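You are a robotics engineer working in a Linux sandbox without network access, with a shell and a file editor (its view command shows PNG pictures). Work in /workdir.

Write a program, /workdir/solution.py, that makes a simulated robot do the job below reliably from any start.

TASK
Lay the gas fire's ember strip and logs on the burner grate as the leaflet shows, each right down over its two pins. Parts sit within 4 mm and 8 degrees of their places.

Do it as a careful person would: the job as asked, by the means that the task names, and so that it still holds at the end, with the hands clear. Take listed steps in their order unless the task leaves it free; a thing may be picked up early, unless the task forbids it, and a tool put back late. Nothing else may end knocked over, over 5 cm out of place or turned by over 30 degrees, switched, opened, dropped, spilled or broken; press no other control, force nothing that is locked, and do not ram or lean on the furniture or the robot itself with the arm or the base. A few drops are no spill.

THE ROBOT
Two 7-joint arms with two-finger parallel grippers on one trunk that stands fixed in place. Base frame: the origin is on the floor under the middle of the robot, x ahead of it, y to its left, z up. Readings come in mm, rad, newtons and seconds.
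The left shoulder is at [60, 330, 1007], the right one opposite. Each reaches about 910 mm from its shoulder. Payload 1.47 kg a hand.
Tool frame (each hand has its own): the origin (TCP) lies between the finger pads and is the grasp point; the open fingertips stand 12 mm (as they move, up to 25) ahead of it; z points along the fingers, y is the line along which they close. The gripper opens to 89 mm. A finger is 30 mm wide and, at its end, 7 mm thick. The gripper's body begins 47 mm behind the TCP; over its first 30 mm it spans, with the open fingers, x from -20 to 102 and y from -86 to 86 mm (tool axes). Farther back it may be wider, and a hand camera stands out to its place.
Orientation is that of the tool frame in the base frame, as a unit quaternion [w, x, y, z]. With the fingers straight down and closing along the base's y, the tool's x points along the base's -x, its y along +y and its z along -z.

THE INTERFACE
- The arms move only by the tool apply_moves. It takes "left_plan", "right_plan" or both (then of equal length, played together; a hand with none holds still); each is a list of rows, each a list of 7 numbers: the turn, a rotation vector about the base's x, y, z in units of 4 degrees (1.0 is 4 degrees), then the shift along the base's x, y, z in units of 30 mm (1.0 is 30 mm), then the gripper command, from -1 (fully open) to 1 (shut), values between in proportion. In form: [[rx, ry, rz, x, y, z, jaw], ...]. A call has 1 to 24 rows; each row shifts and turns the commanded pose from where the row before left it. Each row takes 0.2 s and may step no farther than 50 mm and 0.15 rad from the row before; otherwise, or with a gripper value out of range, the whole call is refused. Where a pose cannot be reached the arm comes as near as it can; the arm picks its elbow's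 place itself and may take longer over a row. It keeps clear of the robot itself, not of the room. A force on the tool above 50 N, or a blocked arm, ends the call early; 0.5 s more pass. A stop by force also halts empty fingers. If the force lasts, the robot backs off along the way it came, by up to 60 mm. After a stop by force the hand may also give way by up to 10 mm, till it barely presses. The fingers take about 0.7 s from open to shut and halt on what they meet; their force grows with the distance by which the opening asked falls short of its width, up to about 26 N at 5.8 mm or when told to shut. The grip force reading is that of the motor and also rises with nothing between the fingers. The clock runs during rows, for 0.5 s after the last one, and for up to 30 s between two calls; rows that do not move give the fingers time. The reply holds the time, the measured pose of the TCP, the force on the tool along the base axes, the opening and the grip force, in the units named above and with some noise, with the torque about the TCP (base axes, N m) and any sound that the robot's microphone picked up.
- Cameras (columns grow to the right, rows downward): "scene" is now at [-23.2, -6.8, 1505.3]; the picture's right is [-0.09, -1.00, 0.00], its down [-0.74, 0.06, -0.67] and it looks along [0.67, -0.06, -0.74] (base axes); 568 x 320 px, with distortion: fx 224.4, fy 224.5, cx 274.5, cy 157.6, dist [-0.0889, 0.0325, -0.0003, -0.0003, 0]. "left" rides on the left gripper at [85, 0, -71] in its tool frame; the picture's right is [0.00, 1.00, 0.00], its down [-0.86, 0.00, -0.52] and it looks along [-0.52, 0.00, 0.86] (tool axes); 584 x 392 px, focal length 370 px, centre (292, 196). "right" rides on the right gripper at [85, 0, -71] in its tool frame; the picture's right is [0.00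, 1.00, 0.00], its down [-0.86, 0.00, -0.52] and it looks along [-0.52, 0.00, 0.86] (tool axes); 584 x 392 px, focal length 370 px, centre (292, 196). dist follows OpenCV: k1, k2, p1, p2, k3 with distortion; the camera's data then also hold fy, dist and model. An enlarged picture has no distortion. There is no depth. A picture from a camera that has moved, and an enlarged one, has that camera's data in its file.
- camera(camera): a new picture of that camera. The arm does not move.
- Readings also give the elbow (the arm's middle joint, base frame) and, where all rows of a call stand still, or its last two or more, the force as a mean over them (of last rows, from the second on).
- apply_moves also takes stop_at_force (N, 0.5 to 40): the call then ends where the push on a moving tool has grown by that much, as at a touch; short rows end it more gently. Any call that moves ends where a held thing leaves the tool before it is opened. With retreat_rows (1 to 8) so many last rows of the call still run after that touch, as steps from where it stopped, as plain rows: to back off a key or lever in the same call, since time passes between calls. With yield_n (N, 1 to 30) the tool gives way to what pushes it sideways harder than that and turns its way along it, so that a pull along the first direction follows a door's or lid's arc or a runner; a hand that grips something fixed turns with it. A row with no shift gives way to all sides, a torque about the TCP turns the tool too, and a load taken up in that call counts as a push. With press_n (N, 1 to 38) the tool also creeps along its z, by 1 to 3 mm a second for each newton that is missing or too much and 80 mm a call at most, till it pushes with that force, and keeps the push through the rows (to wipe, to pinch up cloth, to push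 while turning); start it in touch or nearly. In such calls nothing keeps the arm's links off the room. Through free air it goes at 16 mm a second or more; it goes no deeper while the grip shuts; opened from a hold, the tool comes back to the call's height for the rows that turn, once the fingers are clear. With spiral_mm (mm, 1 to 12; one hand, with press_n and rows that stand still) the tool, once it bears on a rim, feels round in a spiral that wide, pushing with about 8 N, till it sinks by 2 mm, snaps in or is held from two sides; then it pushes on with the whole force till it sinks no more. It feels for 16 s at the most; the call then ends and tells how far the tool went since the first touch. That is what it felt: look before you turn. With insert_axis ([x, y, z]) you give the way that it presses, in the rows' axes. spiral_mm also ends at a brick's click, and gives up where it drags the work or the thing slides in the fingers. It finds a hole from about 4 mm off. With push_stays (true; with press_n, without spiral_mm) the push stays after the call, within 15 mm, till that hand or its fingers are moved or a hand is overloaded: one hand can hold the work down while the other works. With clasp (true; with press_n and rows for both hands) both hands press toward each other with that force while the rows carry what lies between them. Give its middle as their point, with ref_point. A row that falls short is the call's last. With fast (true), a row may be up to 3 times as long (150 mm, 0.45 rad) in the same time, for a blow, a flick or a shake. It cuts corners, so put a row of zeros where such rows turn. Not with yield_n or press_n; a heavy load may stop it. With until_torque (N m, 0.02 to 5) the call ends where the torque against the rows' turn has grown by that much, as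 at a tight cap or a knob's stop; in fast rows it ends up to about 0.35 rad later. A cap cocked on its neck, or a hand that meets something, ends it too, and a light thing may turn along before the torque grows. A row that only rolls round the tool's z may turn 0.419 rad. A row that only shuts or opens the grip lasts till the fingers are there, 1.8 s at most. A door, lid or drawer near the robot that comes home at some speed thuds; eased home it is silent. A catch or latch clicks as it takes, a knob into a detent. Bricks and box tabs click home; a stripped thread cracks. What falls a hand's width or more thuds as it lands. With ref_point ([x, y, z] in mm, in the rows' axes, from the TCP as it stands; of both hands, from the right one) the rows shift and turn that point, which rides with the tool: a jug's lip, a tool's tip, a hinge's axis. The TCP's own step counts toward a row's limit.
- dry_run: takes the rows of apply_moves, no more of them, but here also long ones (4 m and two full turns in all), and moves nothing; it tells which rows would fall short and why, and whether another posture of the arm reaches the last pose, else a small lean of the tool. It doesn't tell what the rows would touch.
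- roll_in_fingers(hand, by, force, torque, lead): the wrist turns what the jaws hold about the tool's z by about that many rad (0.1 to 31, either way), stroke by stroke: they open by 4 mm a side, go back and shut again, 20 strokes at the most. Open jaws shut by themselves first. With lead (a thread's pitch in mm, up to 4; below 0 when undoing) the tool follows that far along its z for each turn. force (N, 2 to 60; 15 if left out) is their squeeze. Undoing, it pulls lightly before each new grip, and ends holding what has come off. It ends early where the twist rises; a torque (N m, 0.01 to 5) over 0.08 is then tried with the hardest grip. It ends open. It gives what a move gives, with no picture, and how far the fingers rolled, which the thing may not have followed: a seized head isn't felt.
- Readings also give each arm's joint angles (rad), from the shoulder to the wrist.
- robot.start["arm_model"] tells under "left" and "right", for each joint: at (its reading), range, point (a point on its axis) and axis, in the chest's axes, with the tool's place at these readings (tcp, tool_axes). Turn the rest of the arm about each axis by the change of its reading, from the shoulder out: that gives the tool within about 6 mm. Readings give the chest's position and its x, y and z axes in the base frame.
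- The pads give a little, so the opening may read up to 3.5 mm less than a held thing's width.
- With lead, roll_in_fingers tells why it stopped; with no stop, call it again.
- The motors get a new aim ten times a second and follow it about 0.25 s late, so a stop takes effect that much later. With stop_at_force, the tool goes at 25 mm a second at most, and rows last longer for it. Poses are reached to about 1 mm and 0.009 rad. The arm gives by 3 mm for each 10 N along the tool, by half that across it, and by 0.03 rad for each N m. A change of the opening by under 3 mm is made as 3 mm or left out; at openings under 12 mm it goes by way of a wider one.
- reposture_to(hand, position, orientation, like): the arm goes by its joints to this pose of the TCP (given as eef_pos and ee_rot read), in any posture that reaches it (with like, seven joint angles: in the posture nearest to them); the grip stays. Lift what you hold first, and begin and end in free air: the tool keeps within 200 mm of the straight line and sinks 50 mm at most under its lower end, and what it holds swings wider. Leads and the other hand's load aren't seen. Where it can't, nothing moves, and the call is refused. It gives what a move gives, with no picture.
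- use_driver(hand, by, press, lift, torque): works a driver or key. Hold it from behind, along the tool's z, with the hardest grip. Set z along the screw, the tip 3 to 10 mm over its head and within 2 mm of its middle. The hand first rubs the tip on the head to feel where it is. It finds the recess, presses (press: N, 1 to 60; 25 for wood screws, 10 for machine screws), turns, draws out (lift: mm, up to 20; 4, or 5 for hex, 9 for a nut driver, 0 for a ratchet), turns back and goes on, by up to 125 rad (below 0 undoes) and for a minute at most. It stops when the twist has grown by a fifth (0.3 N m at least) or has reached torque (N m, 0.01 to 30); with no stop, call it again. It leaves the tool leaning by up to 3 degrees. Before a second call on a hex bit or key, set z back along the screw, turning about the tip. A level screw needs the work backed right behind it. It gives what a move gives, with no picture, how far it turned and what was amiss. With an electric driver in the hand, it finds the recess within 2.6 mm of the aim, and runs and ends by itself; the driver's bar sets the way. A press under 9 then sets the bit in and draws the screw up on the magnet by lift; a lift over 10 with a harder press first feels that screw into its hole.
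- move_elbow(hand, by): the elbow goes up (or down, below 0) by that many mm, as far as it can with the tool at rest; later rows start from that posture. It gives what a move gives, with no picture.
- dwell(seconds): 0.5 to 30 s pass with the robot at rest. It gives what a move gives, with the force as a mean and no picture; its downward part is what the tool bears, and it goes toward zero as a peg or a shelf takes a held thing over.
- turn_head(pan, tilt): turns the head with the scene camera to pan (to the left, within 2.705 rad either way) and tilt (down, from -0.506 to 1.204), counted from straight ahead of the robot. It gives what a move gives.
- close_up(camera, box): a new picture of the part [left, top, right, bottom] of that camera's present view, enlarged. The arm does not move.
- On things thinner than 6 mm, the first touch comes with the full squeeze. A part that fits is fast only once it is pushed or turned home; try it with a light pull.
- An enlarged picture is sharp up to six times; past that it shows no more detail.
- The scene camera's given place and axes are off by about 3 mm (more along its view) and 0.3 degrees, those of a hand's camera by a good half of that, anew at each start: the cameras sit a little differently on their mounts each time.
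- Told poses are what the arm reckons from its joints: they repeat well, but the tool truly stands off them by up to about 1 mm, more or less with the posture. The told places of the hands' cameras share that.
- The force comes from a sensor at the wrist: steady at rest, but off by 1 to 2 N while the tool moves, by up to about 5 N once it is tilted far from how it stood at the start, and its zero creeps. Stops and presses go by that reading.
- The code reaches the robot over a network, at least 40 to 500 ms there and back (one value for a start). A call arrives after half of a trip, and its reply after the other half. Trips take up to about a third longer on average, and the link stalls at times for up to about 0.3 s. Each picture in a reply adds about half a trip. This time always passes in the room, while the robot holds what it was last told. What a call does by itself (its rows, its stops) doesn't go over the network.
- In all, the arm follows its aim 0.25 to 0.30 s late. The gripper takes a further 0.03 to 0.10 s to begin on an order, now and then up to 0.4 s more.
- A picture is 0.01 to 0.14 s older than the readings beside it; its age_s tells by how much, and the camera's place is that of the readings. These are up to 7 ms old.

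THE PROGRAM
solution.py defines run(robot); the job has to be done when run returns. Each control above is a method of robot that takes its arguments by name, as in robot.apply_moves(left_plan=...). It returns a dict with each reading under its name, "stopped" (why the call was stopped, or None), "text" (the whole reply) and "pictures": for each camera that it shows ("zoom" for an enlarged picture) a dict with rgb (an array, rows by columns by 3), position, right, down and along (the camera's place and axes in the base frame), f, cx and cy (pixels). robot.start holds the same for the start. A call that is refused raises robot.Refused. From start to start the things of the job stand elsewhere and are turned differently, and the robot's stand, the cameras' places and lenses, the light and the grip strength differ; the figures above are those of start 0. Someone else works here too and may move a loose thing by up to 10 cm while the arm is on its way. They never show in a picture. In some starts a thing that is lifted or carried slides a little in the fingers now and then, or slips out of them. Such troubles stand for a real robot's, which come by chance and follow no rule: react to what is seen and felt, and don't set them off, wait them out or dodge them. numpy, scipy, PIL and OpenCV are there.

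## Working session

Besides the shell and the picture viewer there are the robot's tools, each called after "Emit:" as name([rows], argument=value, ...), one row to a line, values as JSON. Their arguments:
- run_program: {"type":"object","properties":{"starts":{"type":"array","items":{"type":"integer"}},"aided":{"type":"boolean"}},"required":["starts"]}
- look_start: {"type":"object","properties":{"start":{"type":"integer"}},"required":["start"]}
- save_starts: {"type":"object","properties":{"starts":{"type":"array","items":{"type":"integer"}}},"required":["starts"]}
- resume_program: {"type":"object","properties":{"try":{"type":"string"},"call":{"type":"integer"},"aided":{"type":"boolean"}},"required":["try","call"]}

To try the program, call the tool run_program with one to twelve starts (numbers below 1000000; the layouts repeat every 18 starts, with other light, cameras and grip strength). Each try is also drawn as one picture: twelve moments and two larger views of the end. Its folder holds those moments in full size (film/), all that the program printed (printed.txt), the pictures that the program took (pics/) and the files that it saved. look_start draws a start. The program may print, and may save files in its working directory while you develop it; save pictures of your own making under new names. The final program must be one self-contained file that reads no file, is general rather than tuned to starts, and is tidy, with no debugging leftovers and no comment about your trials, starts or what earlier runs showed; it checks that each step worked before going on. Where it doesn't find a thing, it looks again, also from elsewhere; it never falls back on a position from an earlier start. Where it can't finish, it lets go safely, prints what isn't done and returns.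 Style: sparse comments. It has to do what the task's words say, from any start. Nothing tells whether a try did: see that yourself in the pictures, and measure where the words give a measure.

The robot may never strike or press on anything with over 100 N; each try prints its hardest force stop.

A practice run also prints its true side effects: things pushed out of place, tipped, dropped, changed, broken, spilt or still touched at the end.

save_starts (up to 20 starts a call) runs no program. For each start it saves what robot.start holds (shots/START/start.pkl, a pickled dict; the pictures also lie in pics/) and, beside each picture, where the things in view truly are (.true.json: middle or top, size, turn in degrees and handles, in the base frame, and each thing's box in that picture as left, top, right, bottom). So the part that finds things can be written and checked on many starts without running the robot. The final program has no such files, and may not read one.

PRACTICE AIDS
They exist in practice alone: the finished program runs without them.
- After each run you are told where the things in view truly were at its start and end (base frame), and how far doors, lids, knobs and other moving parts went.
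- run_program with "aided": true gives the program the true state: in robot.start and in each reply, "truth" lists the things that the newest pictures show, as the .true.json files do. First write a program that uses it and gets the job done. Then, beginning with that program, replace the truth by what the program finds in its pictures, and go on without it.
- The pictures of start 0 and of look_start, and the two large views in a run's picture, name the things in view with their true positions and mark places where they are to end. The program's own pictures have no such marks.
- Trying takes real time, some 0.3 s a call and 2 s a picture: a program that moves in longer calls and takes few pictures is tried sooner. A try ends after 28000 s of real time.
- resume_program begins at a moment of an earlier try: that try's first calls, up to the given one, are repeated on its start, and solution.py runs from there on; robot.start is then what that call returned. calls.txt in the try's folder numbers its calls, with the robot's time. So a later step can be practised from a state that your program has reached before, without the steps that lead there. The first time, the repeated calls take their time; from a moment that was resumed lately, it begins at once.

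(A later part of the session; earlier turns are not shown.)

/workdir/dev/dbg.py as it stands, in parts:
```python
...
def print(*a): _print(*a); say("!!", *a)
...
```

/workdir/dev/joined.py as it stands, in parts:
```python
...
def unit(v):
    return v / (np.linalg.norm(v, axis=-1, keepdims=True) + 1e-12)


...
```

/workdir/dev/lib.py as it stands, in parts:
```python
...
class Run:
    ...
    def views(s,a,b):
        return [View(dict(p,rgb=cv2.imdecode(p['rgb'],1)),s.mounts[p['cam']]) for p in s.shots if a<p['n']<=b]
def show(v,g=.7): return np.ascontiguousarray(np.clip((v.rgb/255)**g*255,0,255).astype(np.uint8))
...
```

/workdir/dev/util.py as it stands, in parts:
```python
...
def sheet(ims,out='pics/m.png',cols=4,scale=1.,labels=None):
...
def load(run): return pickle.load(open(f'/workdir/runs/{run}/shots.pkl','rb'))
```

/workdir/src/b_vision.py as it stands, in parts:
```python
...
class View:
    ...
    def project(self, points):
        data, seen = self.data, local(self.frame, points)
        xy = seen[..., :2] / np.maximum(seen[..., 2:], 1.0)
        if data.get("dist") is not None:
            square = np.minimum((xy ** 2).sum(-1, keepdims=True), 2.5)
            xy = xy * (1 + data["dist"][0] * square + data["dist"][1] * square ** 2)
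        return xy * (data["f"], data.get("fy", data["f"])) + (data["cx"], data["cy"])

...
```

```bash
cd /workdir && cat dev/lib.py dev/util.py dev/t5.py dev/t6.py dev/t7.py dev/e5.py dev/t4.py dev/st.py; ls runs; du -sh runs; df -h /workdir | tail -1
```

```text
import sys,glob; sys.path.insert(0,'/workdir/dev')
from util import *
exec(compile(''.join(open(f).read() for f in sorted(glob.glob('/workdir/src/*.py'))),'/workdir/dev/joined.py','exec'))
open('/workdir/dev/joined.py','w').write(''.join(open(f).read() for f in sorted(glob.glob('/workdir/src/*.py'))))
np.set_printoptions(precision=2,suppress=True,linewidth=170)
SURVEYS=sorted(glob.glob('/workdir/runs/00[78]_start*'),key=lambda r:int(r.split('start')[1])%18)
TRUTH=pickle.load(open('/workdir/dev/truth.pkl','rb'))
def true_pose(t):
    F=level([*t['centre'][:2],t['foot_top_z'][0]],np.radians(t['yaw']))
    return F@pose((-12.5,17.4,0)) if t['name']==GRATE else F
def shots(run):
    out=[]
    with open(f'/workdir/runs/{run}/shots.bin','rb') as f:
        while True:
            try: out.append(pickle.load(f))
            except EOFError: return out
class Run:
    def __init__(s,run):
        s.name=run; s.shots=shots(run); s.__dict__.update(pickle.load(open(f'/workdir/runs/{run}/job.pkl','rb'))); s.leaflet=[Solid(*x) for x in s.leaflet]
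    def views(s,a,b):
        return [View(dict(p,rgb=cv2.imdecode(p['rgb'],1)),s.mounts[p['cam']]) for p in s.shots if a<p['n']<=b]
def show(v,g=.7): return np.ascontiguousarray(np.clip((v.rgb/255)**g*255,0,255).astype(np.uint8))
_d=open('/workdir/dev/dbg.py').read(); exec(_d[_d.index('def off('):_d.index('def note(')]); TRUE={}
def tool_of(st,h):
    w,x,y,z=st[h+'_ee_rot']; return pose(st[h+'_eef_pos'],Rotation.from_quat([x,y,z,w]).as_matrix())
import numpy as np, pickle, cv2
from PIL import Image
def sheet(ims,out='pics/m.png',cols=4,scale=1.,labels=None):
    ims=[cv2.resize(np.ascontiguousarray(i),None,fx=scale,fy=scale,interpolation=cv2.INTER_AREA if scale<1 else cv2.INTER_CUBIC) for i in ims]
    ims=[np.dstack([i]*3) if i.ndim==2 else i for i in ims]
    h=max(i.shape[0] for i in ims);w=max(i.shape[1] for i in ims); rows=-(-len(ims)//cols)
    M=np.zeros((rows*h,cols*w,3),np.uint8)
    for k,i in enumerate(ims):
        y,x=k//cols*h,k%cols*w; M[y:y+i.shape[0],x:x+i.shape[1]]=np.clip(i,0,255)
        if labels: cv2.putText(M,str(labels[k]),(x+2,y+12),0,.42,(0,255,255),1,cv2.LINE_AA)
    Image.fromarray(M).save(out)
def load(run): return pickle.load(open(f'/workdir/runs/{run}/shots.pkl','rb'))
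from lib import *
ims=[];lab=[]
for r in sorted(glob.glob('runs/013_*')):
    R=Run(r[5:])
    for c in pickle.load(open(r+'/cases.pkl','rb')):
        V=R.views(*c['views']); t=c['truth']; print(r[9:],c['name'],t['centre'],t['yaw'],t['tilt'],len(V))
        if t['tilt']>5 and len(V)>1 and (c['name'] not in('split log','charred log') or len(ims)<8):
            ims+=[show(V[0]),show(V[-1])]; lab+=[r[9:]+c['name']+str(t['tilt']),'']
sheet(ims[:24],cols=4,scale=.75,labels=lab)
from lib import *
import re,time
for r in sys.argv[1:]:
    R=Run('012_start'+r); L=open(f'runs/012_start{r}/log.txt').read().split('\n')
    for i,l in enumerate(L):
        if ' cost ' in l and l[0]!=' ': name=[n for n in PARTS if l.startswith(n)][0]; part=PARTS[name]; head=' '.join(l.split(' cost ')[1].split()[2:6])
        if ' shut ' in l: a=int(l.split()[0][1:])
        if ' carried ' in l:
            b=int(l.split()[0][1:]); va,vb=R.views(a,a+1)[0],R.views(b,b+1)[0]; h=va.data['cam']; sc=R.views(b+1,b+2)
            F=true_pose(va.data['truth'][name]); F[2,3]=740; S=sight_holes([va],part,F,6)+sight_holes(R.views(a+1,a+2),part,F,6)
            F=fit_pose(F,S,np.array([2,2,0,0,0,.005]))[0]
            Ta,Tb=tool_of(va.data['state'],h),tool_of(vb.data['state'],h); G=Tb@np.linalg.inv(Ta)@F
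            piv=G@pose((local(G,apply(Tb,(0,0,15)))[0],0,part.height/2)); t0=time.time()
            B=Bark(part,va,F).sight(vb,G,piv,np.array((4,.3,6,.03,.06,.003))); TRUE.update(vb.data['truth'])
            N=fit_held(G,piv,B,[]); H=sight_holes([vb],part,N,6); N=fit_held(G,piv,B+H,[]); S=sight_holes(sc,part,N,8); N2=fit_held(G,piv,B+H,S)
            print(r,name[:4],len(B),off(G,N),'|',*[tell(x,N) for x in S],off(N,N2),versus(name,N2))
print(time.time()-t0)
from lib import *
ims=[];lab=[]
for name in ('thin branch','ember strip'):
    part=PARTS[name]; items=[]
    def add(R,V,tag):
        F=true_pose(V[-1].data['truth'][name]); F[2,3]=740
        S=sight_holes(V,part,F,8); F=level_pose(part,S,740) if len(S)==2 else F
        v=max(V,key=lambda v:v.border(apply(F,back_of(part))).min()); items.append((v,F,tag))
    for r in (0,2,4,7,9,11,13):
        R=Run(f'012_start{r}'); add(R,R.views(5,14)[:8],r)
    if name=='thin branch':
        for r in (8,1,12):
            R=Run(f'013_start{r}'); c=pickle.load(open(f'runs/013_start{r}/cases.pkl','rb'))[0]; add(R,R.views(*c['views'])[:1],f'm{r}')
    for v,F,tag in items:
        g=np.stack(np.meshgrid(np.arange(-140,140,.35),np.arange(22,-22,-.35),[part.height]),-1)[:,:,0]
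        ims.append(np.nan_to_num((v.sample(v.rgb,apply(F,g))/255)**.7*300)); lab.append(tag)
        B=Bark(part,v,F); row=[]
        for w,G,_ in items:
            s=[B.find(w,H,H@pose(UP*part.height/2),np.array([.5,.3,.3,.03,.002,.002]))[1] for H in (G,G@HALF_TURN)]
            row.append('%.2f/%.2f'%(max(s),min(s)))
        print(tag,*row)
sheet(ims,cols=2,labels=lab)

def mess(job, part, mode, rng):
    rig = job.rig; start = job.frames[part.name]
    planner = Planner(part, job.solids(but=part.name), job.table, rig.overview.eye)
    if mode == "drop":
        e = planner.errand(start, seat_of(PARTS["split log" if rng.random() < .5 else "long oak log"], job.frames) @ pose((0, 0, 45)))
        job.take(part, e, planner)
        path = e.path[:int(len(e.path) * rng.uniform(.6, 1))]
        rig.move(e.hand, [f @ e.grip.tool for f in path], stride=25)
        rig.move(e.hand, [shifted(rig.aims[e.hand], -30 * UP)], stride=5, stop_at_force=3)
        rig.move(e.hand, opening=e.grip.width + 10, rest=2)
    else:
        g = grips_of(part); spots, near = planner.free_spots(); best = []
        hand = "left" if start[1, 3] > 0 else "right"
        roll = np.arctan2(g.tool[:, 1, 2], -g.tool[:, 2, 2])
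        c = planner.costs_at(hand, start) + g.cost - (roll / .3) ** 2 - 12 * abs(roll)
        for n in cheapest(c, 12):
            sg = np.sign(roll[n]) or 1
            goals = spots @ pose((0, 0, part.height / 2 + 22), rot([sg * 1.15 * -1 - roll[n], 0, 0])) @ pose((0, 0, -part.height / 2))
            cc = c[n] + planner.strain(hand, goals @ g.tool[n]) + 3 * near + np.linalg.norm((spots - start)[:, :3, 3], axis=1) / 200 + rng.random(len(spots)) + 5 * (edge_margin(job.table, spots[:, :3, 3]) < 120)
            for k in cheapest(cc, 40):
                if np.isfinite(planner.crowding((goals[k] @ g.tool[n])[None], g.width[[n]] + 10)[0]): best.append((cc[k], hand, n, goals[k]))
        e = planner.first_workable(best, start)
        if e is None: return None
        job.take(part, e, planner)
        rig.move(hand, [f @ e.grip.tool for f in e.path], stride=25)
        rig.move(hand, [e.goal @ e.grip.tool], stride=5, stop_at_force=6)
        rig.move(hand, opening=e.grip.width + 10, rest=3)
    rig.move(e.hand, [backed(rig.aims[e.hand], 60)])
    rig.park(e.hand)
    return e.hand

def run(robot):
    robot = Spy(robot); job = Job(robot); job.prepare(); job.survey(); rig = job.rig
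    rng = np.random.default_rng(int(abs(robot.start["left_eef_pos"][0]) * 10)); cases = []
    for name in ("thin branch", "ember strip", "birch log", "grey log", "charred log", "split log", "long oak log"):
        part = PARTS[name]; mode = "drop" if rng.random() < .3 else "roll"; n0 = robot.n
        if name not in job.frames: continue
        try:
            if mess(job, part, mode, rng) is None: continue
        except (Setback, AttributeError) as e:
            say("mess failed", e)
            for h in SIDE: rig.move(h, opening=70, rest=1); rig.park(h)
        before = {k: v for k, v in job.frames.items() if k != name}; n1 = robot.n
        job.survey(); t = TRUE[name]; say("CASE", mode, t)
        c = np.array(t["centre"]); hand = "left" if c[1] > 0 else "right"; n2 = robot.n
        rig.zoom("scene", rig.overview, c, part.length / 2 + 10)
        away = outward(hand, c)
        for side, lean in ((0, 0), (.6, .3), (-.6, .3)):
            for lean in np.arange(lean, 1.2, .03):
                axes = rot(away * side) @ rot(np.cross(away, UP) * lean) @ tool_axes(np.arctan2(away[1], away[0]), 0.544)
                tool = pose(c - axes @ apply(HAND_CAMERA, (0, 0, 370)), axes)
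                if spare_reach(hand, tool) > 8: break
            if tool[2, 3] > 900 and edge_margin(job.table, backed(tool, 250)[:3, 3] * (0, 1, 1) + (800, 0, 0)) > 30:
                try: job.visit(hand, tool, opening=89)
                except Setback as e: say(e)
        rig.park(hand)
        cases.append(dict(name=name, truth=t, frames=before, before=n0, tiles=n1, views=(n2, robot.n)))
        for c in cases:
            t = TRUE[c["name"]]
            job.frames.setdefault(c["name"], level([*t["centre"][:2], max(740, t["foot_top_z"][1] - 40)], np.radians(t["yaw"])))
    pickle.dump(cases, open("cases.pkl", "wb")); robot.finish(job)
from lib import *
import time
ROOM=pickle.load(open('dev/room.pkl','rb'))
def desc(p,g):
    z=g.tool[:3,2]; x=g.tool[:3,0]
    tip=g.tool[:3,3]+z*finger_reach(g.width); t=(tip-(0,0,p.height/2))[1:]@z[1:]/(z[1:]@z[1:])
    return 'f%+d o%+.0f p%+.0f r%+.0f d%.0f'%(np.sign(x[0]),(tip-t*z)[0],np.degrees(np.arcsin(z[0]*np.sign(x[0]))),np.degrees(np.arctan2(z[1],-z[2])),t)
if __name__=='__main__':
  for k in map(int,sys.argv[1:]) if sys.argv[1:] else range(18):
    top,leaf=ROOM[k]; leaf=[Solid(*s) for s in leaf]
    fr={n:true_pose(t) for n,t in TRUTH[k].items()}
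    print('layout',k)
    n='thin branch';P=Planner(PARTS[n],leaf+[s for m,f in fr.items() if m!=n for s in solids_of(m,f)],top,None)
    c=grips_of(PARTS[n]).cost+P.costs_at('right',fr[n]); print('    early branch %.1f'%c.min(),desc(PARTS[n],Grip(*(a[c.argmin()] for a in grips_of(PARTS[n])))))
    for n,p in PARTS.items():
        for tr in range(3):
            t0=time.time()
            P=Planner(p,leaf+[s for m,f in fr.items() if m!=n for s in solids_of(m,f)],top,np.array([-23,-7,1505.]))
            goal=seat_of(p,fr); e=P.errand(fr[n],goal)
            if e is None: print('   ',n,'NONE !!!!!!!!!!'); break
            fin=e.goal[2,3]>745
            if e.cost>4.5 or not fin: print('   ',n[:5],e.hand[0],'%.1f'%e.cost,desc(p,e.grip),'h%.0f'%(e.path[:,2,3].max()-740),'' if fin else 'via %s %.0f'%(e.goal[:2,3],np.degrees(yaw_of(e.goal))),'%.1fs'%(time.time()-t0))
            fr[n]=e.goal
            if fin: break
        fr[n]=goal
import sys,re,glob
for f in sorted(glob.glob('/workdir/runs/%s*/log.txt'%sys.argv[1])):
    L=open(f).read().split('\n'); out=[]
    for i,l in enumerate(L):
        if ' cost ' in l and l[0]!=' ': head=l[:4]+' '+' '.join(l.split(' cost ')[1].split()[2:6])
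        if ' carried ' in l:
            m=re.search(r'true\((\S+) (\S+) (\S+) yaw (\S+) tilt (\S+)\)',L[i+1])
            if m:
                v=[float(x) for x in m.groups()]
                if max(map(abs,v))>1.6: out.append(head+' held '+m.group(0))
        if l.startswith('     at'):
            v=[float(x) for x in re.findall(r'-?\d+\.\d',l)]
            if abs(v[2])>1.5: out.append(head+l[4:])
    print(f.split('/')[-2],*out,sep='\n    ')
002_start1
003_start10
004_start10
005_start10
006_start10
007_start10
007_start18
007_start19
007_start20
007_start21
007_start22
007_start23
007_start24
007_start25
007_start26
008_start27
008_start29
008_start30
008_start31
008_start32
008_start33
008_start34
008_start35
009_start3
010_start0
011_start1
012_start0
012_start10
012_start11
012_start13
012_start14
012_start2
012_start4
012_start5
012_start6
012_start7
012_start8
012_start9
013_start0
013_start1
013_start12
013_start16
013_start4
013_start8
1.8G	runs
/dev/vda        252G  3.1G   79G   4% /
```

```bash
cd /workdir && head -c 7000 runs/012_start8/log.txt; ls runs/012_start8
```

```text
   #18 calib t16 err [-0.  -0.   0.3] [-0.   0.  -0.1] F [0.2, -0.1, -0.1] o 88.8 q4,7 [2.1, 0.017]  
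   #21 calib t20 err [ 0.  -0.   0.2] [-0.2 -0.1 -0.1] F [-0.2, -0.1, -0.1] o 88.8 q4,7 [1.581, 2.009]  
   #24 calib t24 err [-0.3  0.  -0.2] [-0.2  0.1 -0.1] F [0.1, -0.1, 0.0] o 88.8 q4,7 [1.674, 2.796]  
   #27 calib t32 err [0.  0.3 0.4] [-0.1 -0.2  0. ] F [0.0, -0.2, -0.1] o 88.8 q4,7 [2.14, -2.581]  
   #31 calib t39 err [0.2 0.1 0.3] [ 0.  -0.   0.1] F [-0.7, -0.9, 0.0] o 88.8 q4,7 [2.014, 0.009]  
   #34 calib t44 err [-0.1 -0.2  0.1] [-0.2  0.1  0.1] F [-0.1, 0.4, -0.8] o 88.8 q4,7 [1.471, 1.958]  
   #37 calib t47 err [-0.   0.1 -0.4] [0.1 0.1 0.2] F [0.1, 0.5, -0.6] o 88.8 q4,7 [1.573, 2.759]  
   #40 calib t55 err [ 0.5 -0.2  0.2] [-0.3  0.2  0. ] F [-0.7, -1.3, 0.7] o 88.8 q4,7 [2.059, -2.543]  
mounts {'scene': array([ 1.1, -0.7,  2.3,  3.5, -0.5, -1.1]), 'left': array([-1. , -0.8,  3.8,  1.3, -1.9, -0.3]), 'right': array([ 0.3, -0.7,  0.7,  0.2, -1.9, -1.6])} share 0.60 true(-1.7 0.0 0.0 yaw -0.3 tilt 0)
ember strip left cost 2.5 f+1 o+25 p+20 r+0 d5 to [707.7 -50.6 790. ] 1
   #51 lookout t69 err [-0.  -0.7 -0.2] [ 0. -0.  0.] F [0.2, -0.2, 0.1] o 36.0 q4,7 [2.023, 0.218]  
     see -1:(-0.2 0.1) +1:(-0.6 0.3) | -1:(0.3 0.1) | true(-1.3 0.3 0.0 yaw 0.3 tilt 0)
   #55 down t73 err [ 0.1 -0.1  0. ] [-0.1 -0.  -0.1] F [0.3, 0.0, 0.1] o 36.0 q4,7 [1.897, 0.223]  
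   #56 shut 28.0 t74 err [ 0.  -0.1  0. ] [-0.1 -0.  -0.1] F [-0.7, -0.1, 1.4] o 27.6 q4,7 [1.897, 0.223]  
     see +1:(-0.5 0.4) | -1:(0.3 0.0) | true(-1.0 0.1 0.0 yaw 0.2 tilt 0)
   #59 carried t80 err [-0.4  0.2 -0.1] [ 0.  -0.  -0.1] F [0.1, 0.1, -0.5] o 27.6 q4,7 [0.942, 0.686]  
     see +1:(-0.3 0.7) | -1:(-0.7 0.9) | true(-1.3 0.2 0.1 yaw -0.3 tilt 0)
     fit (-0.3 0.7 -0.2|-0.0 -0.1 -0.1) to hover (-0.7 1.1 5.7|0.1 -0.1 -0.1)
   #62 hover t82 err [ 0.3 -0.   0.1] [ 0.1 -0.1 -0.3] F [0.2, 0.0, -0.7] o 27.6 q4,7 [0.925, 0.688]  
     see +1:(-0.1 0.0) | -1:(0.3 -0.2) | true(-0.4 -0.2 -0.2 yaw -0.2 tilt 0)
     fit (-0.1 -0.1 0.1|0.0 0.1 0.1) to hover (0.6 -0.3 0.3|0.1 0.0 -0.1)
   #65 lowered t86 err [ 0.4 -0.   0.9] [ 0.1 -0.  -0.3] F [0.1, -0.1, 0.2] o 27.6 q4,7 [0.941, 0.698]  
     at (0.6 -0.3 0.1|0.1 0.1 -0.1)
     see +1:(-0.1 -0.0) | -1:(-0.1 0.2) | true(-0.4 -0.2 -0.1 yaw -0.3 tilt 0)
  SEATED (0.8 -0.1 0.0|0.0 0.0 0.1) true(-0.5 -0.3 0.0 yaw -0.4 tilt 0)
long oak log left cost 1.9 f+1 o+0 p+0 r+0 d10 to [704.4  95.4 790. ] 1
   #81 lookout t100 err [-0.2  0.3 -0.4] [0.  0.  0.1] F [-0.1, 0.0, 0.3] o 72.8 q4,7 [1.086, 0.183]  
     see -1:(0.9 0.4) | -1:(-0.5 0.3) | true(-1.3 0.2 -0.5 yaw 0.1 tilt 0)
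   #85 down t105 err [-0.2 -0.2  0.3] [0.  0.  0.1] F [0.1, 0.2, 0.5] o 72.8 q4,7 [1.164, 0.185]  
   #86 shut 53.0 t107 err [-0.2  0.1  0.4] [-0.  -0.1 -0. ] F [0.9, 0.0, 0.3] o 53.2 q4,7 [1.169, 0.183]  
     see | -1:(0.2 1.0) | true(-1.2 -0.0 0.5 yaw 0.1 tilt 0)
   #89 carried t111 err [-0.2  0.6  0.4] [-0.   0.2 -0.2] F [-0.2, 0.0, -3.1] o 53.2 q4,7 [1.018, 0.38]  
     see | -1:(0.4 1.1) | true(-1.4 0.1 0.5 yaw -0.2 tilt 0)
     fit (0.1 0.3 0.0|-0.0 0.1 -0.3) to hover (-0.1 0.8 6.0|-0.0 0.4 -0.4)
   #92 hover t112 err [0.1 0.4 0.4] [-0.1  0.1 -0.1] F [0.0, 0.1, -3.3] o 53.2 q4,7 [1.044, 0.393]  
     see | -1:(-0.3 -0.2) | true(-1.7 -0.2 0.5 yaw -0.4 tilt 0)
     fit (-0.1 -0.1 -0.0|0.0 -0.1 0.0) to hover (0.3 -0.3 0.0|-0.1 -0.2 0.1)
   #95 lowered t116 err [0.  0.5 1.5] [-0.1  0.1 -0.1] F [-0.1, 0.1, -2.5] o 53.2 q4,7 [1.077, 0.393]  
     at (0.2 -0.2 0.1|-0.1 -0.2 0.1)
     see | -1:(0.4 0.2) | true(-1.5 -0.2 0.4 yaw -0.4 tilt 0)
  SEATED (0.1 -0.1 0.0|0.0 0.0 0.2) true(-1.5 -0.3 -0.5 yaw -0.5 tilt 0)
split log right cost 3.0 f+1 o+12 p+30 r+0 d5 to [781.6   1.1 790. ] 1
   #111 lookout t130 err [-0.4  0.  -0.5] [-0.  -0.   0.1] F [-0.6, -0.1, -0.3] o 66.8 q4,7 [2.407, 0.55]  
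     see -1:(-0.4 -0.8) +1:(-0.1 -0.9) | -1:(0.1 -0.1) | true(-0.4 -1.2 -0.5 yaw -0.2 tilt 0)
   #115 down t134 err [0.1 0.4 0.5] [-0.  -0.   0.2] F [-0.3, -0.1, -0.3] o 66.8 q4,7 [2.22, 0.634]  
   #116 shut 47.0 t136 err [-0.1 -0.2  0.5] [-0.1 -0.1 -0. ] F [-0.9, -0.3, 0.7] o 47.2 q4,7 [2.222, 0.635]  
     see +1:(-0.2 -0.2) | -1:(0.2 0.9) | true(-0.2 -0.6 0.5 yaw -0.0 tilt 0)
   #119 carried t141 err [-0.3  1.4  0.5] [-0.1 -0.   0.3] F [-0.4, 0.0, -2.2] o 47.2 q4,7 [1.009, 0.654]  
     see +1:(-0.8 -0.5) | -1:(-6.1 -0.2) | true(-0.4 -0.7 -2.5 yaw 0.3 tilt 2)
     fit (0.1 -0.3 -1.4|0.0 -1.7 -0.0) to hover (-0.1 1.2 4.6|0.0 -1.6 0.3)
   #122 hover t142 err [-0.3  0.9  0.7] [ 0.1 -0.1  0.1] F [-0.4, -0.1, -1.8] o 47.2 q4,7 [0.958, 0.639]  
     see +1:(0.4 0.1) | -1:(-0.6 0.0) | true(0.5 -0.7 -0.7 yaw -0.1 tilt 0)
     fit (0.5 0.0 -0.4|-0.0 -0.2 0.0) to hover (0.5 -0.3 -0.3|0.2 -0.2 -0.2)
   #125 lowered t145 err [0. 0. 0.] [0. 0. 0.] F [-0.6, 0.2, -2.1] o 47.2 q4,7 [0.963, 0.646] stopped in row 7 (right hand): the force on the tool changed by as much as was asked; the commanded pose now lies on the row's line, as far along as the tool got ["stopped in row 7 (right hand): the force on the tool changed by as much as was asked; the commanded pose now lies on the row's line, as far along as the tool got"]
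     at (0.1 -0.3 15.2|0.2 -0.1 -0.2)
     see +1:(-0.0 0.4) | -1:(0.1 0.4) | true(0.4 0.3 -0.7 yaw -0.1 tilt 0)
  moved split log (0.9 -0.2 0.0|0.0 0.0 -0.2)
  SEATED (0.9 -0.2 0.0|0.0 0.0 -0.2) true(-0.5 -0.0 -0.5 yaw -0.1 tilt 0)
charred log right cost 2.0 f+1 o+0 p+0 r-6 d10 to [594.1  -3.2 790. ] 1
   #141 lookout t158 err [0.2 0.1 0.3] [ 0.   0.  -0.2] F [0.1, 0.3, -0.1] o 66.8 q4,7 [1.73, 0.328]  
     see -1:(1.4 -1.2) +1:(1.5 -1.3) | -1:(0.4 0.1) +1:(-0.0 0.2) | true(1.4 -2.1 -0.5 yaw -0.3 tilt 0)
   #145 down t163 err [0.1 0.5 0.3] [ 0.   0.  -0.1] F [-0.1, 0.2, -0.1] o 66.8 q4,7 [1.792, 0.33]  
   #146 shut 47.6 t165 err [-0.   0.3  0.2] [ 0.   0.  -0.1] F [-0.5, 0.5, 0.3] o 47.6 q4,7 [1.792, 0.33]  
     see +1:(0.4 1.3) | -1:(-0.6 3.0) | true(0.6 0.0 0.5 yaw -0.2 tilt 2)
   #150 carried t173 err [0.7 0.5 0.1] [-0.1 -0.  -0.1] F [0.0, 0.2, -1.3] o 47.2 q4,7 [1.365, 0.693]  
     see +1:(0.7 2.3) | -1:(0.9 2.8) | true(1.0 0.8 -0.4 yaw -0.4 tilt 6)
     fit (0.4 2.3 -0.0|-0.0 0.2 -0.1) to hover (1.3 2.5 5.9|-0.1 0.1 -0.0)
   #153 hover t175 err [ 0.7 -0.2  0.3] [-0.2  0.1 -0.2] F [-0.2, 0.4, -1.1] o 47.2 q4,7 [1.389, 0.693]  
     see +1:(-0.1 0.3) | -1:(0.6 0.6) | true(-0.2 -1.2 0.3 yaw -0.2 tilt 6)
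     fit (-0.1 0.4 0.2|-0.0 0.1 -0.1) to hover (-0.1 -0.4 0.4|-0.2 0.2 -0.2)
   #156 lowered t177 err [0. 0. 0.] [0. 0. 0.] F [-0.5, 0.3, 0.2] o 47.2 q4,7 [1.391, 0.695] stopped in row 6 (right hand): the force on the tool changed by as much as was asked; the commanded pose now lies on the row's line, as far along as the tool got ["stopped in row 6 (right hand): the force on the tool changed by as much as was asked; the commanded pose now lies on the row's line, as far along as the tool got"]
     at (0.5 0.6 20.6|-0.2 0.3 -0.1)
     see +1:(0.1 -0.4) | -1:(0.1 0.0) | true(0.2 -1.6 -0.1 yaw -calls.txt
film
film.png
job.pkl
log.txt
pics
printed.txt
shots.bin
solution.py
```

View /workdir/start0/pics/000_scene.png

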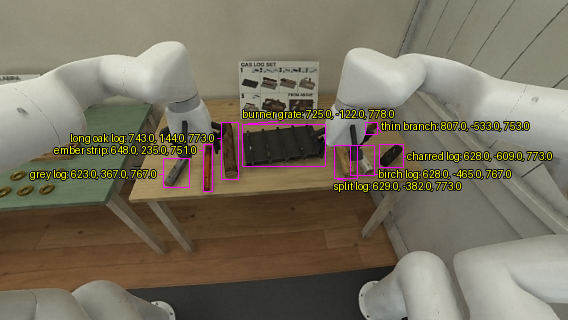

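```bash
cd /workdir && PYTHONPATH=dev python3 dev/t5.py
```

```text
Traceback (most recent call last):
  File "/workdir/dev/t5.py", line 1, in <module>
    from lib import *
  File "/workdir/dev/lib.py", line 2, in <module>
    from util import *
  File "/workdir/dev/util.py", line 1, in <module>
    import numpy as np, pickle, cv2
ModuleNotFoundError: No module named 'cv2'
```

View /workdir/pics/m.png

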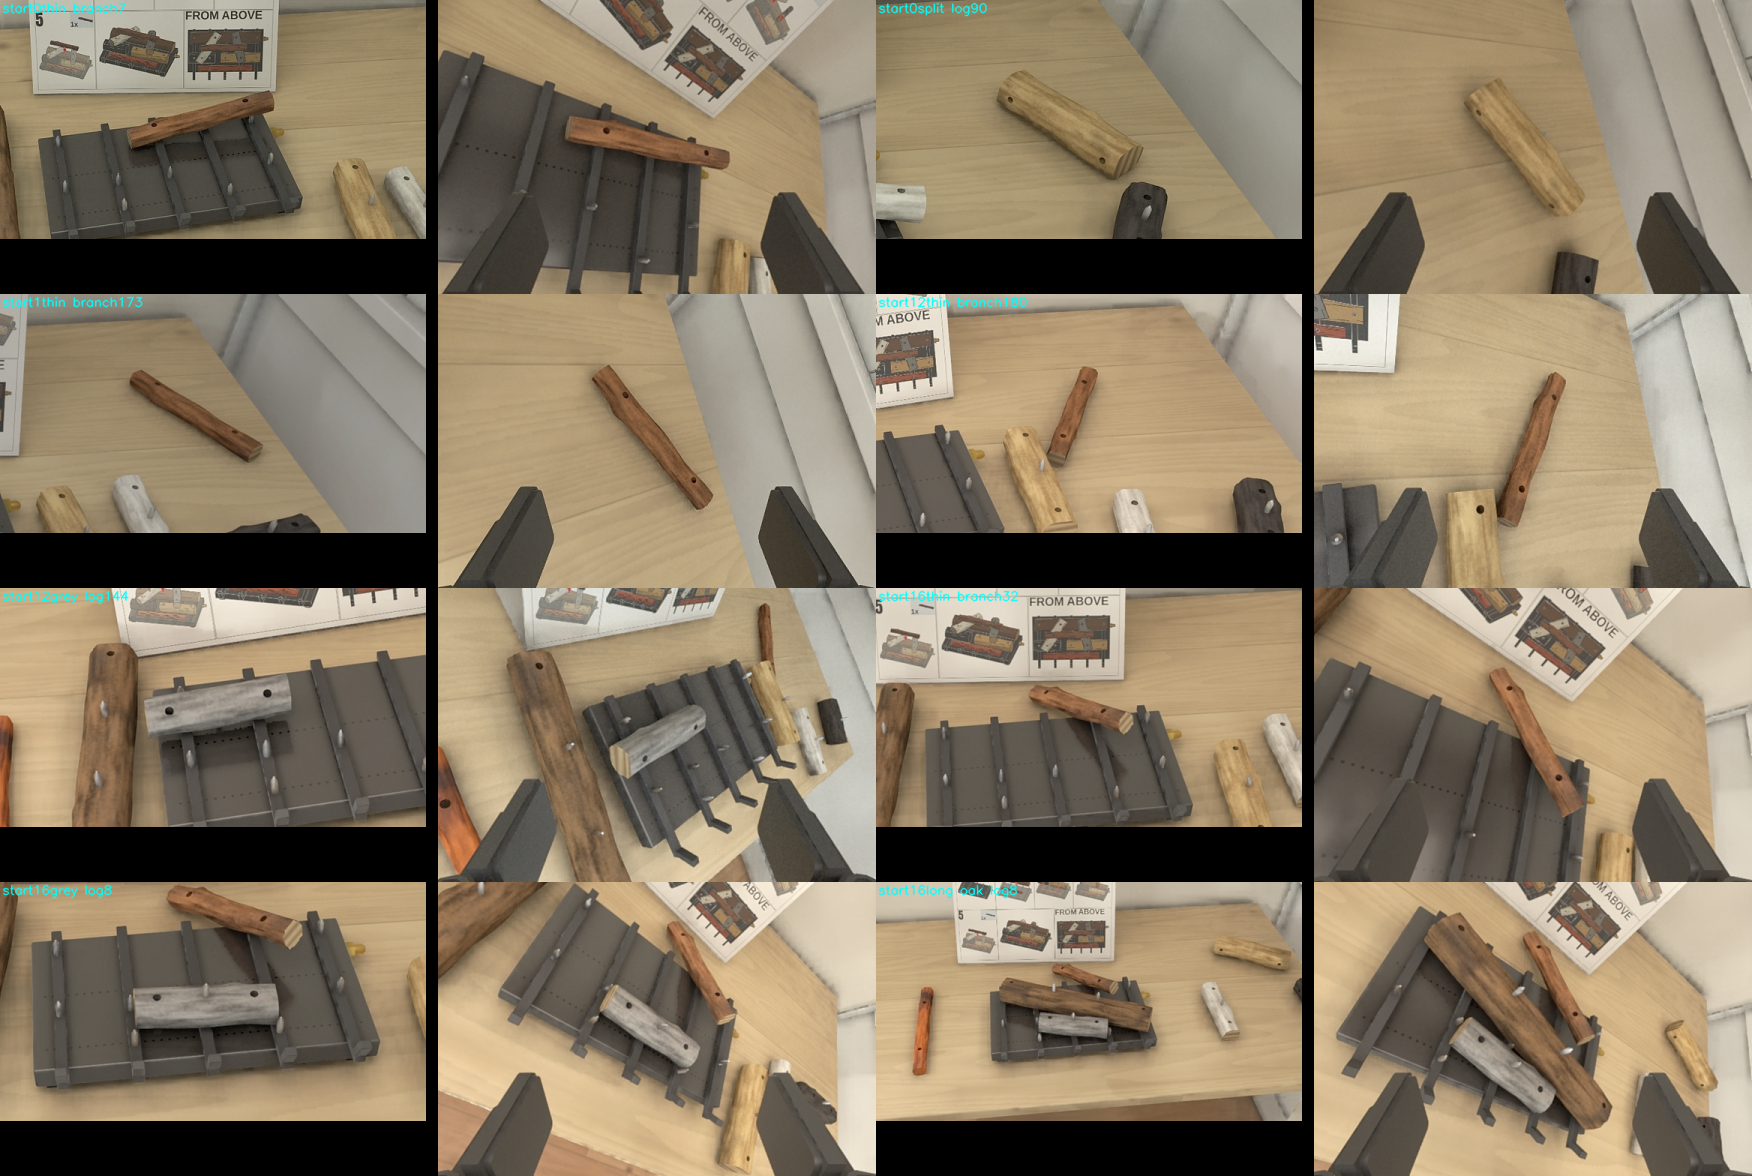

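```bash
cd /workdir && echo $PYTHONPATH && python3 dev/t5.py; for r in 2 9 11 8; do echo == $r; tail -n 12 runs/012_start$r/log.txt | cut -c1-330; done; grep -h "moved" runs/012_*/log.txt | awk '{print}' | head -60
```

```text
start0 thin branch [805.0, -169.0, 813.0] -81.0 7 4
start0 birch log [698.0, -237.0, 817.0] 79.0 0 4
start0 charred log [654.0, -570.0, 773.0] 150.0 0 4
start0 split log [862.0, -574.0, 764.0] 29.0 90 3
start1 thin branch [910.0, -633.0, 753.0] -151.0 173 3
start1 charred log [627.0, -605.0, 773.0] 102.0 0 4
start1 split log [640.0, -372.0, 773.0] 6.0 0 4
start12 thin branch [891.0, -446.0, 753.0] 151.0 180 4
start12 grey log [743.0, 28.0, 803.0] 100.0 144 4
start12 charred log [687.0, -531.0, 764.0] -25.0 90 4
start12 split log [952.0, -639.0, 764.0] 60.0 90 3
start16 thin branch [823.0, -147.0, 794.0] -149.0 32 4
start16 grey log [659.0, -99.0, 818.0] -93.0 8 4
start16 charred log [720.0, -702.0, 764.0] 180.0 90 3
start16 split log [930.0, -617.0, 764.0] -120.0 90 3
start16 long oak log [712.0, -109.0, 824.0] 67.0 8 4
start4 thin branch [754.0, -189.0, 803.0] -104.0 0 4
start4 charred log [578.0, -673.0, 764.0] -30.0 90 4
start4 split log [658.0, -215.0, 809.0] -102.0 133 4
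start8 thin branch [815.0, -322.0, 753.0] -114.0 0 4
start8 charred log [692.0, -512.0, 764.0] 125.0 90 4
start8 split log [659.0, -167.0, 764.0] 0.0 90 4
start8 long oak log [765.0, 47.0, 823.0] 2.0 0 4
== 2
     at (0.4 -0.3 -0.8|-0.0 0.2 -0.4)
     see +1:(0.3 0.1) | -1:(-0.0 0.4) +1:(-0.4 0.4) | true(0.4 1.9 0.8 yaw 0.2 tilt 0)
  moved ember strip (0.4 -1.0 0.0|0.0 0.0 -0.5)
  SEATED (0.4 -1.0 0.0|0.0 0.0 -0.5) true(0.3 1.5 0.0 yaw 0.2 tilt 0)
long oak log right cost 4.2 f+1 o+0 p+30 r+0 d3 to [ 734.4 -113.2  790. ] 91
   #82 lookout t122 err [-0.3  0.3 -0.2] [-0.1 -0.2 -0.1] F [0.8, 0.4, 0.5] o 72.9 q4,7 [1.168, 0.901]  
     see | | true(-11.4 105.3 -5.5 yaw -6.2 tilt 83)
!! the long oak log is no longer where it was
   #84 setback t122 err [-0.3  0.3 -0.2] [-0.1 -0.2 -0.1] F [0.8, 0.4, 0.5] o 72.9 q4,7 [1.168, 0.901]  
NOT FOUND long oak log {'name': 'long oak log', 'centre': [703.0, 253.0, 767.0], 'size': [335.0, 53.0, 67.0], 'yaw': -2.0, 'tilt': 90, 'foot_top_z': [740.0, 793.0]}
!! Not done: long oak log, split log, charred log, grey log, birch log, thin branch
!! laid 1 calls 96 real 137
== 9
     see +1:(-0.2 0.1) | -1:(-0.2 0.1) | true(0.4 0.5 0.4 yaw 0.1 tilt 0)
  SEATED (-0.3 0.8 0.0|0.0 0.0 -0.0) true(-0.5 -0.6 -0.5 yaw 0.1 tilt 0)
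birch log right cost 1.4 f+1 o+0 p+0 r+0 d10 to [ 637.2 -209.4  838. ] -37
   #209 lookout t251 err [0.  0.4 0.1] [-0.1 -0.1  0.2] F [-0.4, 0.2, 0.3] o 59.2 q4,7 [1.576, 0.389]  
     see -1:(-1.0 -1.1) +1:(-0.8 -1.2) | -1:(0.6 0.0) +1:(-0.0 0.1) | true(-0.2 -0.6 -0.5 yaw 0.4 tilt 0)
   #213 down t256 err [0.2 0.  0.7] [-0.1 -0.1  0.1] F [-0.3, 0.2, 0.2] o 59.2 q4,7 [1.632, 0.386]  
   #214 shut 39.0 t257 err [0.2 0.  0.7] [-0.1 -0.1  0.1] F [-0.3, 0.2, 0.2] o 0.0 q4,7 [1.632, 0.386]  
!! the fingers missed the birch log
   #214 setback t257 err [0.2 0.  0.7] [-0.1 -0.1  0.1] F [-0.3, 0.2, 0.2] o 0.0 q4,7 [1.632, 0.386]  
NOT FOUND birch log {'name': 'birch log', 'centre': [637.0, -420.0, 760.0], 'size': [165.0, 39.0, 55.0], 'yaw': -34.0, 'tilt': 90, 'foot_top_z': [740.0, 779.0]}
!! Not done: birch log, thin branch
!! laid 5 calls 226 real 312
== 11
     see +1:(-0.0 -0.0) | -1:(-0.0 0.1) | true(0.8 0.9 0.1 yaw 0.5 tilt 0)
  SEATED (0.2 0.0 0.0|0.0 0.0 0.8) true(0.9 0.3 -0.5 yaw -0.2 tilt 0)
birch log right cost 1.9 f+1 o+0 p+0 r+0 d10 to [692.8 -68.3 838. ] -31
   #245 lookout t275 err [-0.2 -0.2 -0.1] [-0.1  0.1 -0. ] F [0.2, -0.4, 0.2] o 59.1 q4,7 [1.742, -0.178]  
     see -1:(-0.4 -1.4) +1:(0.0 -1.4) | -1:(-0.0 -0.2) | true(0.9 -0.6 -0.5 yaw -0.1 tilt 0)
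   #249 down t279 err [ 0.3 -0.2  0.5] [-0.1  0.1  0.2] F [0.2, -0.3, 0.3] o 59.1 q4,7 [1.791, -0.18]  
   #250 shut 39.0 t281 err [ 0.3 -0.2  0.6] [-0.1  0.1  0.2] F [0.0, -0.4, 0.2] o 0.0 q4,7 [1.791, -0.18]  
!! the fingers missed the birch log
   #250 setback t281 err [ 0.3 -0.2  0.6] [-0.1  0.1  0.2] F [0.0, -0.4, 0.2] o 0.0 q4,7 [1.791, -0.18]  
NOT FOUND birch log {'name': 'birch log', 'centre': [597.0, -621.0, 757.0], 'size': [165.0, 39.0, 55.0], 'yaw': -2.0, 'tilt': 110, 'foot_top_z': [729.0, 785.0]}
!! Not done: birch log, thin branch
!! laid 5 calls 262 real 334
== 8
   #150 carried t173 err [0.7 0.5 0.1] [-0.1 -0.  -0.1] F [0.0, 0.2, -1.3] o 47.2 q4,7 [1.365, 0.693]  
     see +1:(0.7 2.3) | -1:(0.9 2.8) | true(1.0 0.8 -0.4 yaw -0.4 tilt 6)
     fit (0.4 2.3 -0.0|-0.0 0.2 -0.1) to hover (1.3 2.5 5.9|-0.1 0.1 -0.0)
   #153 hover t175 err [ 0.7 -0.2  0.3] [-0.2  0.1 -0.2] F [-0.2, 0.4, -1.1] o 47.2 q4,7 [1.389, 0.693]  
     see +1:(-0.1 0.3) | -1:(0.6 0.6) | true(-0.2 -1.2 0.3 yaw -0.2 tilt 6)
     fit (-0.1 0.4 0.2|-0.0 0.1 -0.1) to hover (-0.1 -0.4 0.4|-0.2 0.2 -0.2)
   #156 lowered t177 err [0. 0. 0.] [0. 0. 0.] F [-0.5, 0.3, 0.2] o 47.2 q4,7 [1.391, 0.695] stopped in row 6 (right hand): the force on the tool changed by as much as was asked; the commanded pose now lies on the row's line, as far along as the tool got ["stopped in row 6 (right hand): the force on the tool changed by as much a
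     at (0.5 0.6 20.6|-0.2 0.3 -0.1)
     see +1:(0.1 -0.4) | -1:(0.1 0.0) | true(0.2 -1.6 -0.1 yaw -0.2 tilt 6)
NOT FOUND charred log {'name': 'charred log', 'centre': [595.0, -29.0, 828.0], 'size': [125.0, 47.0, 67.0], 'yaw': -179.0, 'tilt': 47, 'foot_top_z': [788.0, 868.0]}
!! Not done: charred log, grey log, birch log, thin branch
!! laid 3 calls 170 real 218
  moved ember strip (0.3 1.0 0.0|0.0 0.0 0.2)
  moved long oak log (0.3 -0.2 0.0|0.0 0.0 -0.4)
  moved charred log (0.8 0.8 0.0|0.0 0.0 -1.0)
  moved birch log (0.6 -0.2 0.0|0.0 0.0 -0.7)
  moved thin branch (-30.8 50.4 0.0|0.0 0.0 -0.8)
  moved charred log (-0.5 0.6 0.0|0.0 0.0 0.5)
  moved grey log (0.2 -0.9 0.0|0.0 0.0 -0.4)
  moved long oak log (5.1 -170.9 -50.0|0.0 0.0 -3.0)
  moved split log (2.4 -26.9 0.0|0.0 0.0 7.5)
  moved thin branch (7.3 -1.0 0.0|0.0 0.0 0.3)
  moved split log (-0.1 -0.7 0.0|0.0 0.0 -0.3)
  moved charred log (0.9 -0.5 0.0|0.0 0.0 -0.2)
  moved ember strip (-1.2 0.7 0.0|0.0 0.0 0.3)
  moved split log (53.4 4.7 0.0|0.0 0.0 0.1)
  moved birch log (-0.8 0.4 0.0|0.0 0.0 -0.5)
  moved thin branch (-0.9 -0.4 0.0|0.0 0.0 0.4)
  moved ember strip (0.4 -1.0 0.0|0.0 0.0 -0.5)
  moved ember strip (-0.4 -0.6 0.0|0.0 0.0 -0.8)
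  moved ember strip (-0.5 -0.9 0.0|0.0 0.0 -0.3)
  moved long oak log (-0.1 0.9 0.0|0.0 0.0 0.1)
  moved grey log (0.5 0.9 0.0|0.0 0.0 -0.7)
  moved ember strip (-82.2 -13.4 0.0|0.0 0.0 3.3)
  moved long oak log (2.1 1.3 0.0|0.0 0.0 0.8)
  moved long oak log (0.3 -0.8 0.0|0.0 0.0 0.1)
  moved grey log (-0.8 0.5 0.0|0.0 0.0 0.6)
  moved thin branch (-1.0 1.0 0.0|0.0 0.0 -0.4)
   refused reposture_to it found no way there; nothing moved
  moved grey log (0.4 -0.8 0.0|0.0 0.0 0.5)
  moved birch log (0.1 -0.9 0.0|0.0 0.0 0.2)
  moved thin branch (-0.6 -0.6 0.0|0.0 0.0 0.2)
  moved split log (0.9 -0.2 0.0|0.0 0.0 -0.2)
```

```bash
cd /workdir && cat > dev/t8.py <<'E'
from lib import *
ims=[]
for r in (0,4,11):
    R=Run(f'012_start{r}'); v=R.views(0,5)[0]; print(R.table.round())
    im=cv2.resize(show(v),None,fx=3,fy=3,interpolation=cv2.INTER_CUBIC)
    T=R.table[np.argsort(R.table[:,1])[:2]]; T=T[np.argsort(T[:,0])]; d=unit(T[1]-T[0]); n=np.array([d[1],-d[0]])
    for g,c in ((0,(255,0,0)),(100,(0,255,0)),(200,(0,0,255))):
        for s in np.arange(-300,300,25):
            cv2.circle(im,tuple((3*v.project(np.r_[T[0]+s*d+g*n,0])).astype(int).tolist()),2,c,-1)
    for p in R.table: cv2.circle(im,tuple((3*v.project(np.r_[p,740])).astype(int).tolist()),4,(255,0,255),-1)
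    ims.append(im[200:,1000:])
sheet(ims,cols=3,scale=.8)
E
python3 dev/t8.py; python3 - <<'E'
import pickle
T=pickle.load(open('/workdir/dev/truth.pkl','rb'))
for k in range(18): print(k,*['%s(%.0f %.0f %.0f)'%(n[:3],*t['centre'][:2],(t['yaw']+90)%180-90) for n,t in sorted(T[k].items())])
E
```

```text
[[ 478. -734.]
 [1169. -734.]
 [1169.  544.]
 [ 478.  544.]]
[[ 487. -749.]
 [1175. -749.]
 [1175.  544.]
 [ 487.  544.]]
[[ 484.  495.]
 [ 484. -789.]
 [1175. -789.]
 [1175.  495.]]
0 bir(628 -465 7) bur(725 -122 -85) cha(628 -609 -53) emb(648 235 5) gre(623 367 -18) lon(743 144 7) spl(629 -382 -1) thi(807 -533 -61)
1 bir(677 -472 -1) bur(648 -125 -89) cha(627 -605 -78) emb(746 244 -7) gre(575 368 -56) lon(749 133 1) spl(640 -372 6) thi(916 -491 -28)
2 bir(602 -445 -5) bur(655 -128 -89) cha(656 -589 -74) emb(677 255 14) gre(684 394 -17) lon(724 145 4) spl(632 -375 0) thi(842 -222 76)
3 bir(661 -522 -28) bur(671 -164 -85) cha(663 -663 -1) emb(685 187 -1) gre(649 298 57) lon(710 95 0) spl(626 -413 3) thi(864 -233 -87)
4 bir(671 -454 -8) bur(685 -117 -83) cha(614 -564 -43) emb(690 224 -2) gre(729 334 70) lon(701 150 5) spl(696 -377 3) thi(854 -570 -19)
5 bir(620 -499 10) bur(727 -169 83) cha(597 -663 -64) emb(707 183 -4) gre(637 271 -21) lon(738 93 -4) spl(652 -423 -3) thi(812 -568 -90)
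6 bir(677 -506 -15) bur(666 -144 -89) cha(574 -675 2) emb(752 208 -8) gre(646 346 -56) lon(691 99 1) spl(686 -401 3) thi(889 -366 -60)
7 bir(669 -454 13) bur(681 -95 88) cha(630 -593 34) emb(711 232 -1) gre(691 351 74) lon(704 160 0) spl(668 -372 0) thi(853 -505 80)
8 bir(661 -416 -13) bur(717 15 1) cha(591 -531 -33) emb(669 276 2) gre(709 433 -33) lon(727 213 0) spl(628 -248 2) thi(818 -379 74)
9 bir(640 -510 -39) bur(677 -119 86) cha(664 -643 -24) emb(748 220 6) gre(681 300 -5) lon(748 131 -1) spl(635 -361 -1) thi(908 -516 -1)
10 bir(665 -411 -1) bur(696 -63 86) cha(732 -601 -87) emb(699 280 2) gre(656 377 23) lon(742 200 -1) spl(647 -314 -1) thi(878 -445 -83)
11 bir(603 -521 -9) bur(663 -162 -89) cha(650 -626 21) emb(777 201 6) gre(703 346 36) lon(712 102 1) spl(625 -420 -1) thi(882 -516 81)
12 bir(618 -453 -6) bur(708 -103 -84) cha(633 -613 -18) emb(668 255 6) gre(648 421 -55) lon(710 145 0) spl(735 -348 1) thi(854 -489 -4)
13 bir(632 -545 6) bur(737 -179 5) cha(690 -659 -5) emb(694 134 10) gre(600 215 6) lon(726 44 -2) spl(655 -456 -5) thi(838 -560 -78)
14 bir(610 -425 -5) bur(742 -118 -6) cha(593 -599 -47) emb(715 241 4) gre(750 385 85) lon(752 129 12) spl(626 -330 -14) thi(903 -485 6)
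15 bir(623 -549 1) bur(652 -153 88) cha(645 -679 55) emb(704 186 0) gre(694 297 57) lon(710 99 -1) spl(720 -420 1) thi(815 -260 -88)
16 bir(716 -455 0) bur(700 -109 -89) cha(753 -577 86) emb(733 240 2) gre(713 334 -33) lon(750 147 -6) spl(641 -358 -4) thi(878 -368 0)
17 bir(671 -564 -88) bur(711 -165 86) cha(567 -598 -87) emb(688 211 -4) gre(712 324 -56) lon(723 87 -2) spl(663 -417 4) thi(837 -584 55)
```

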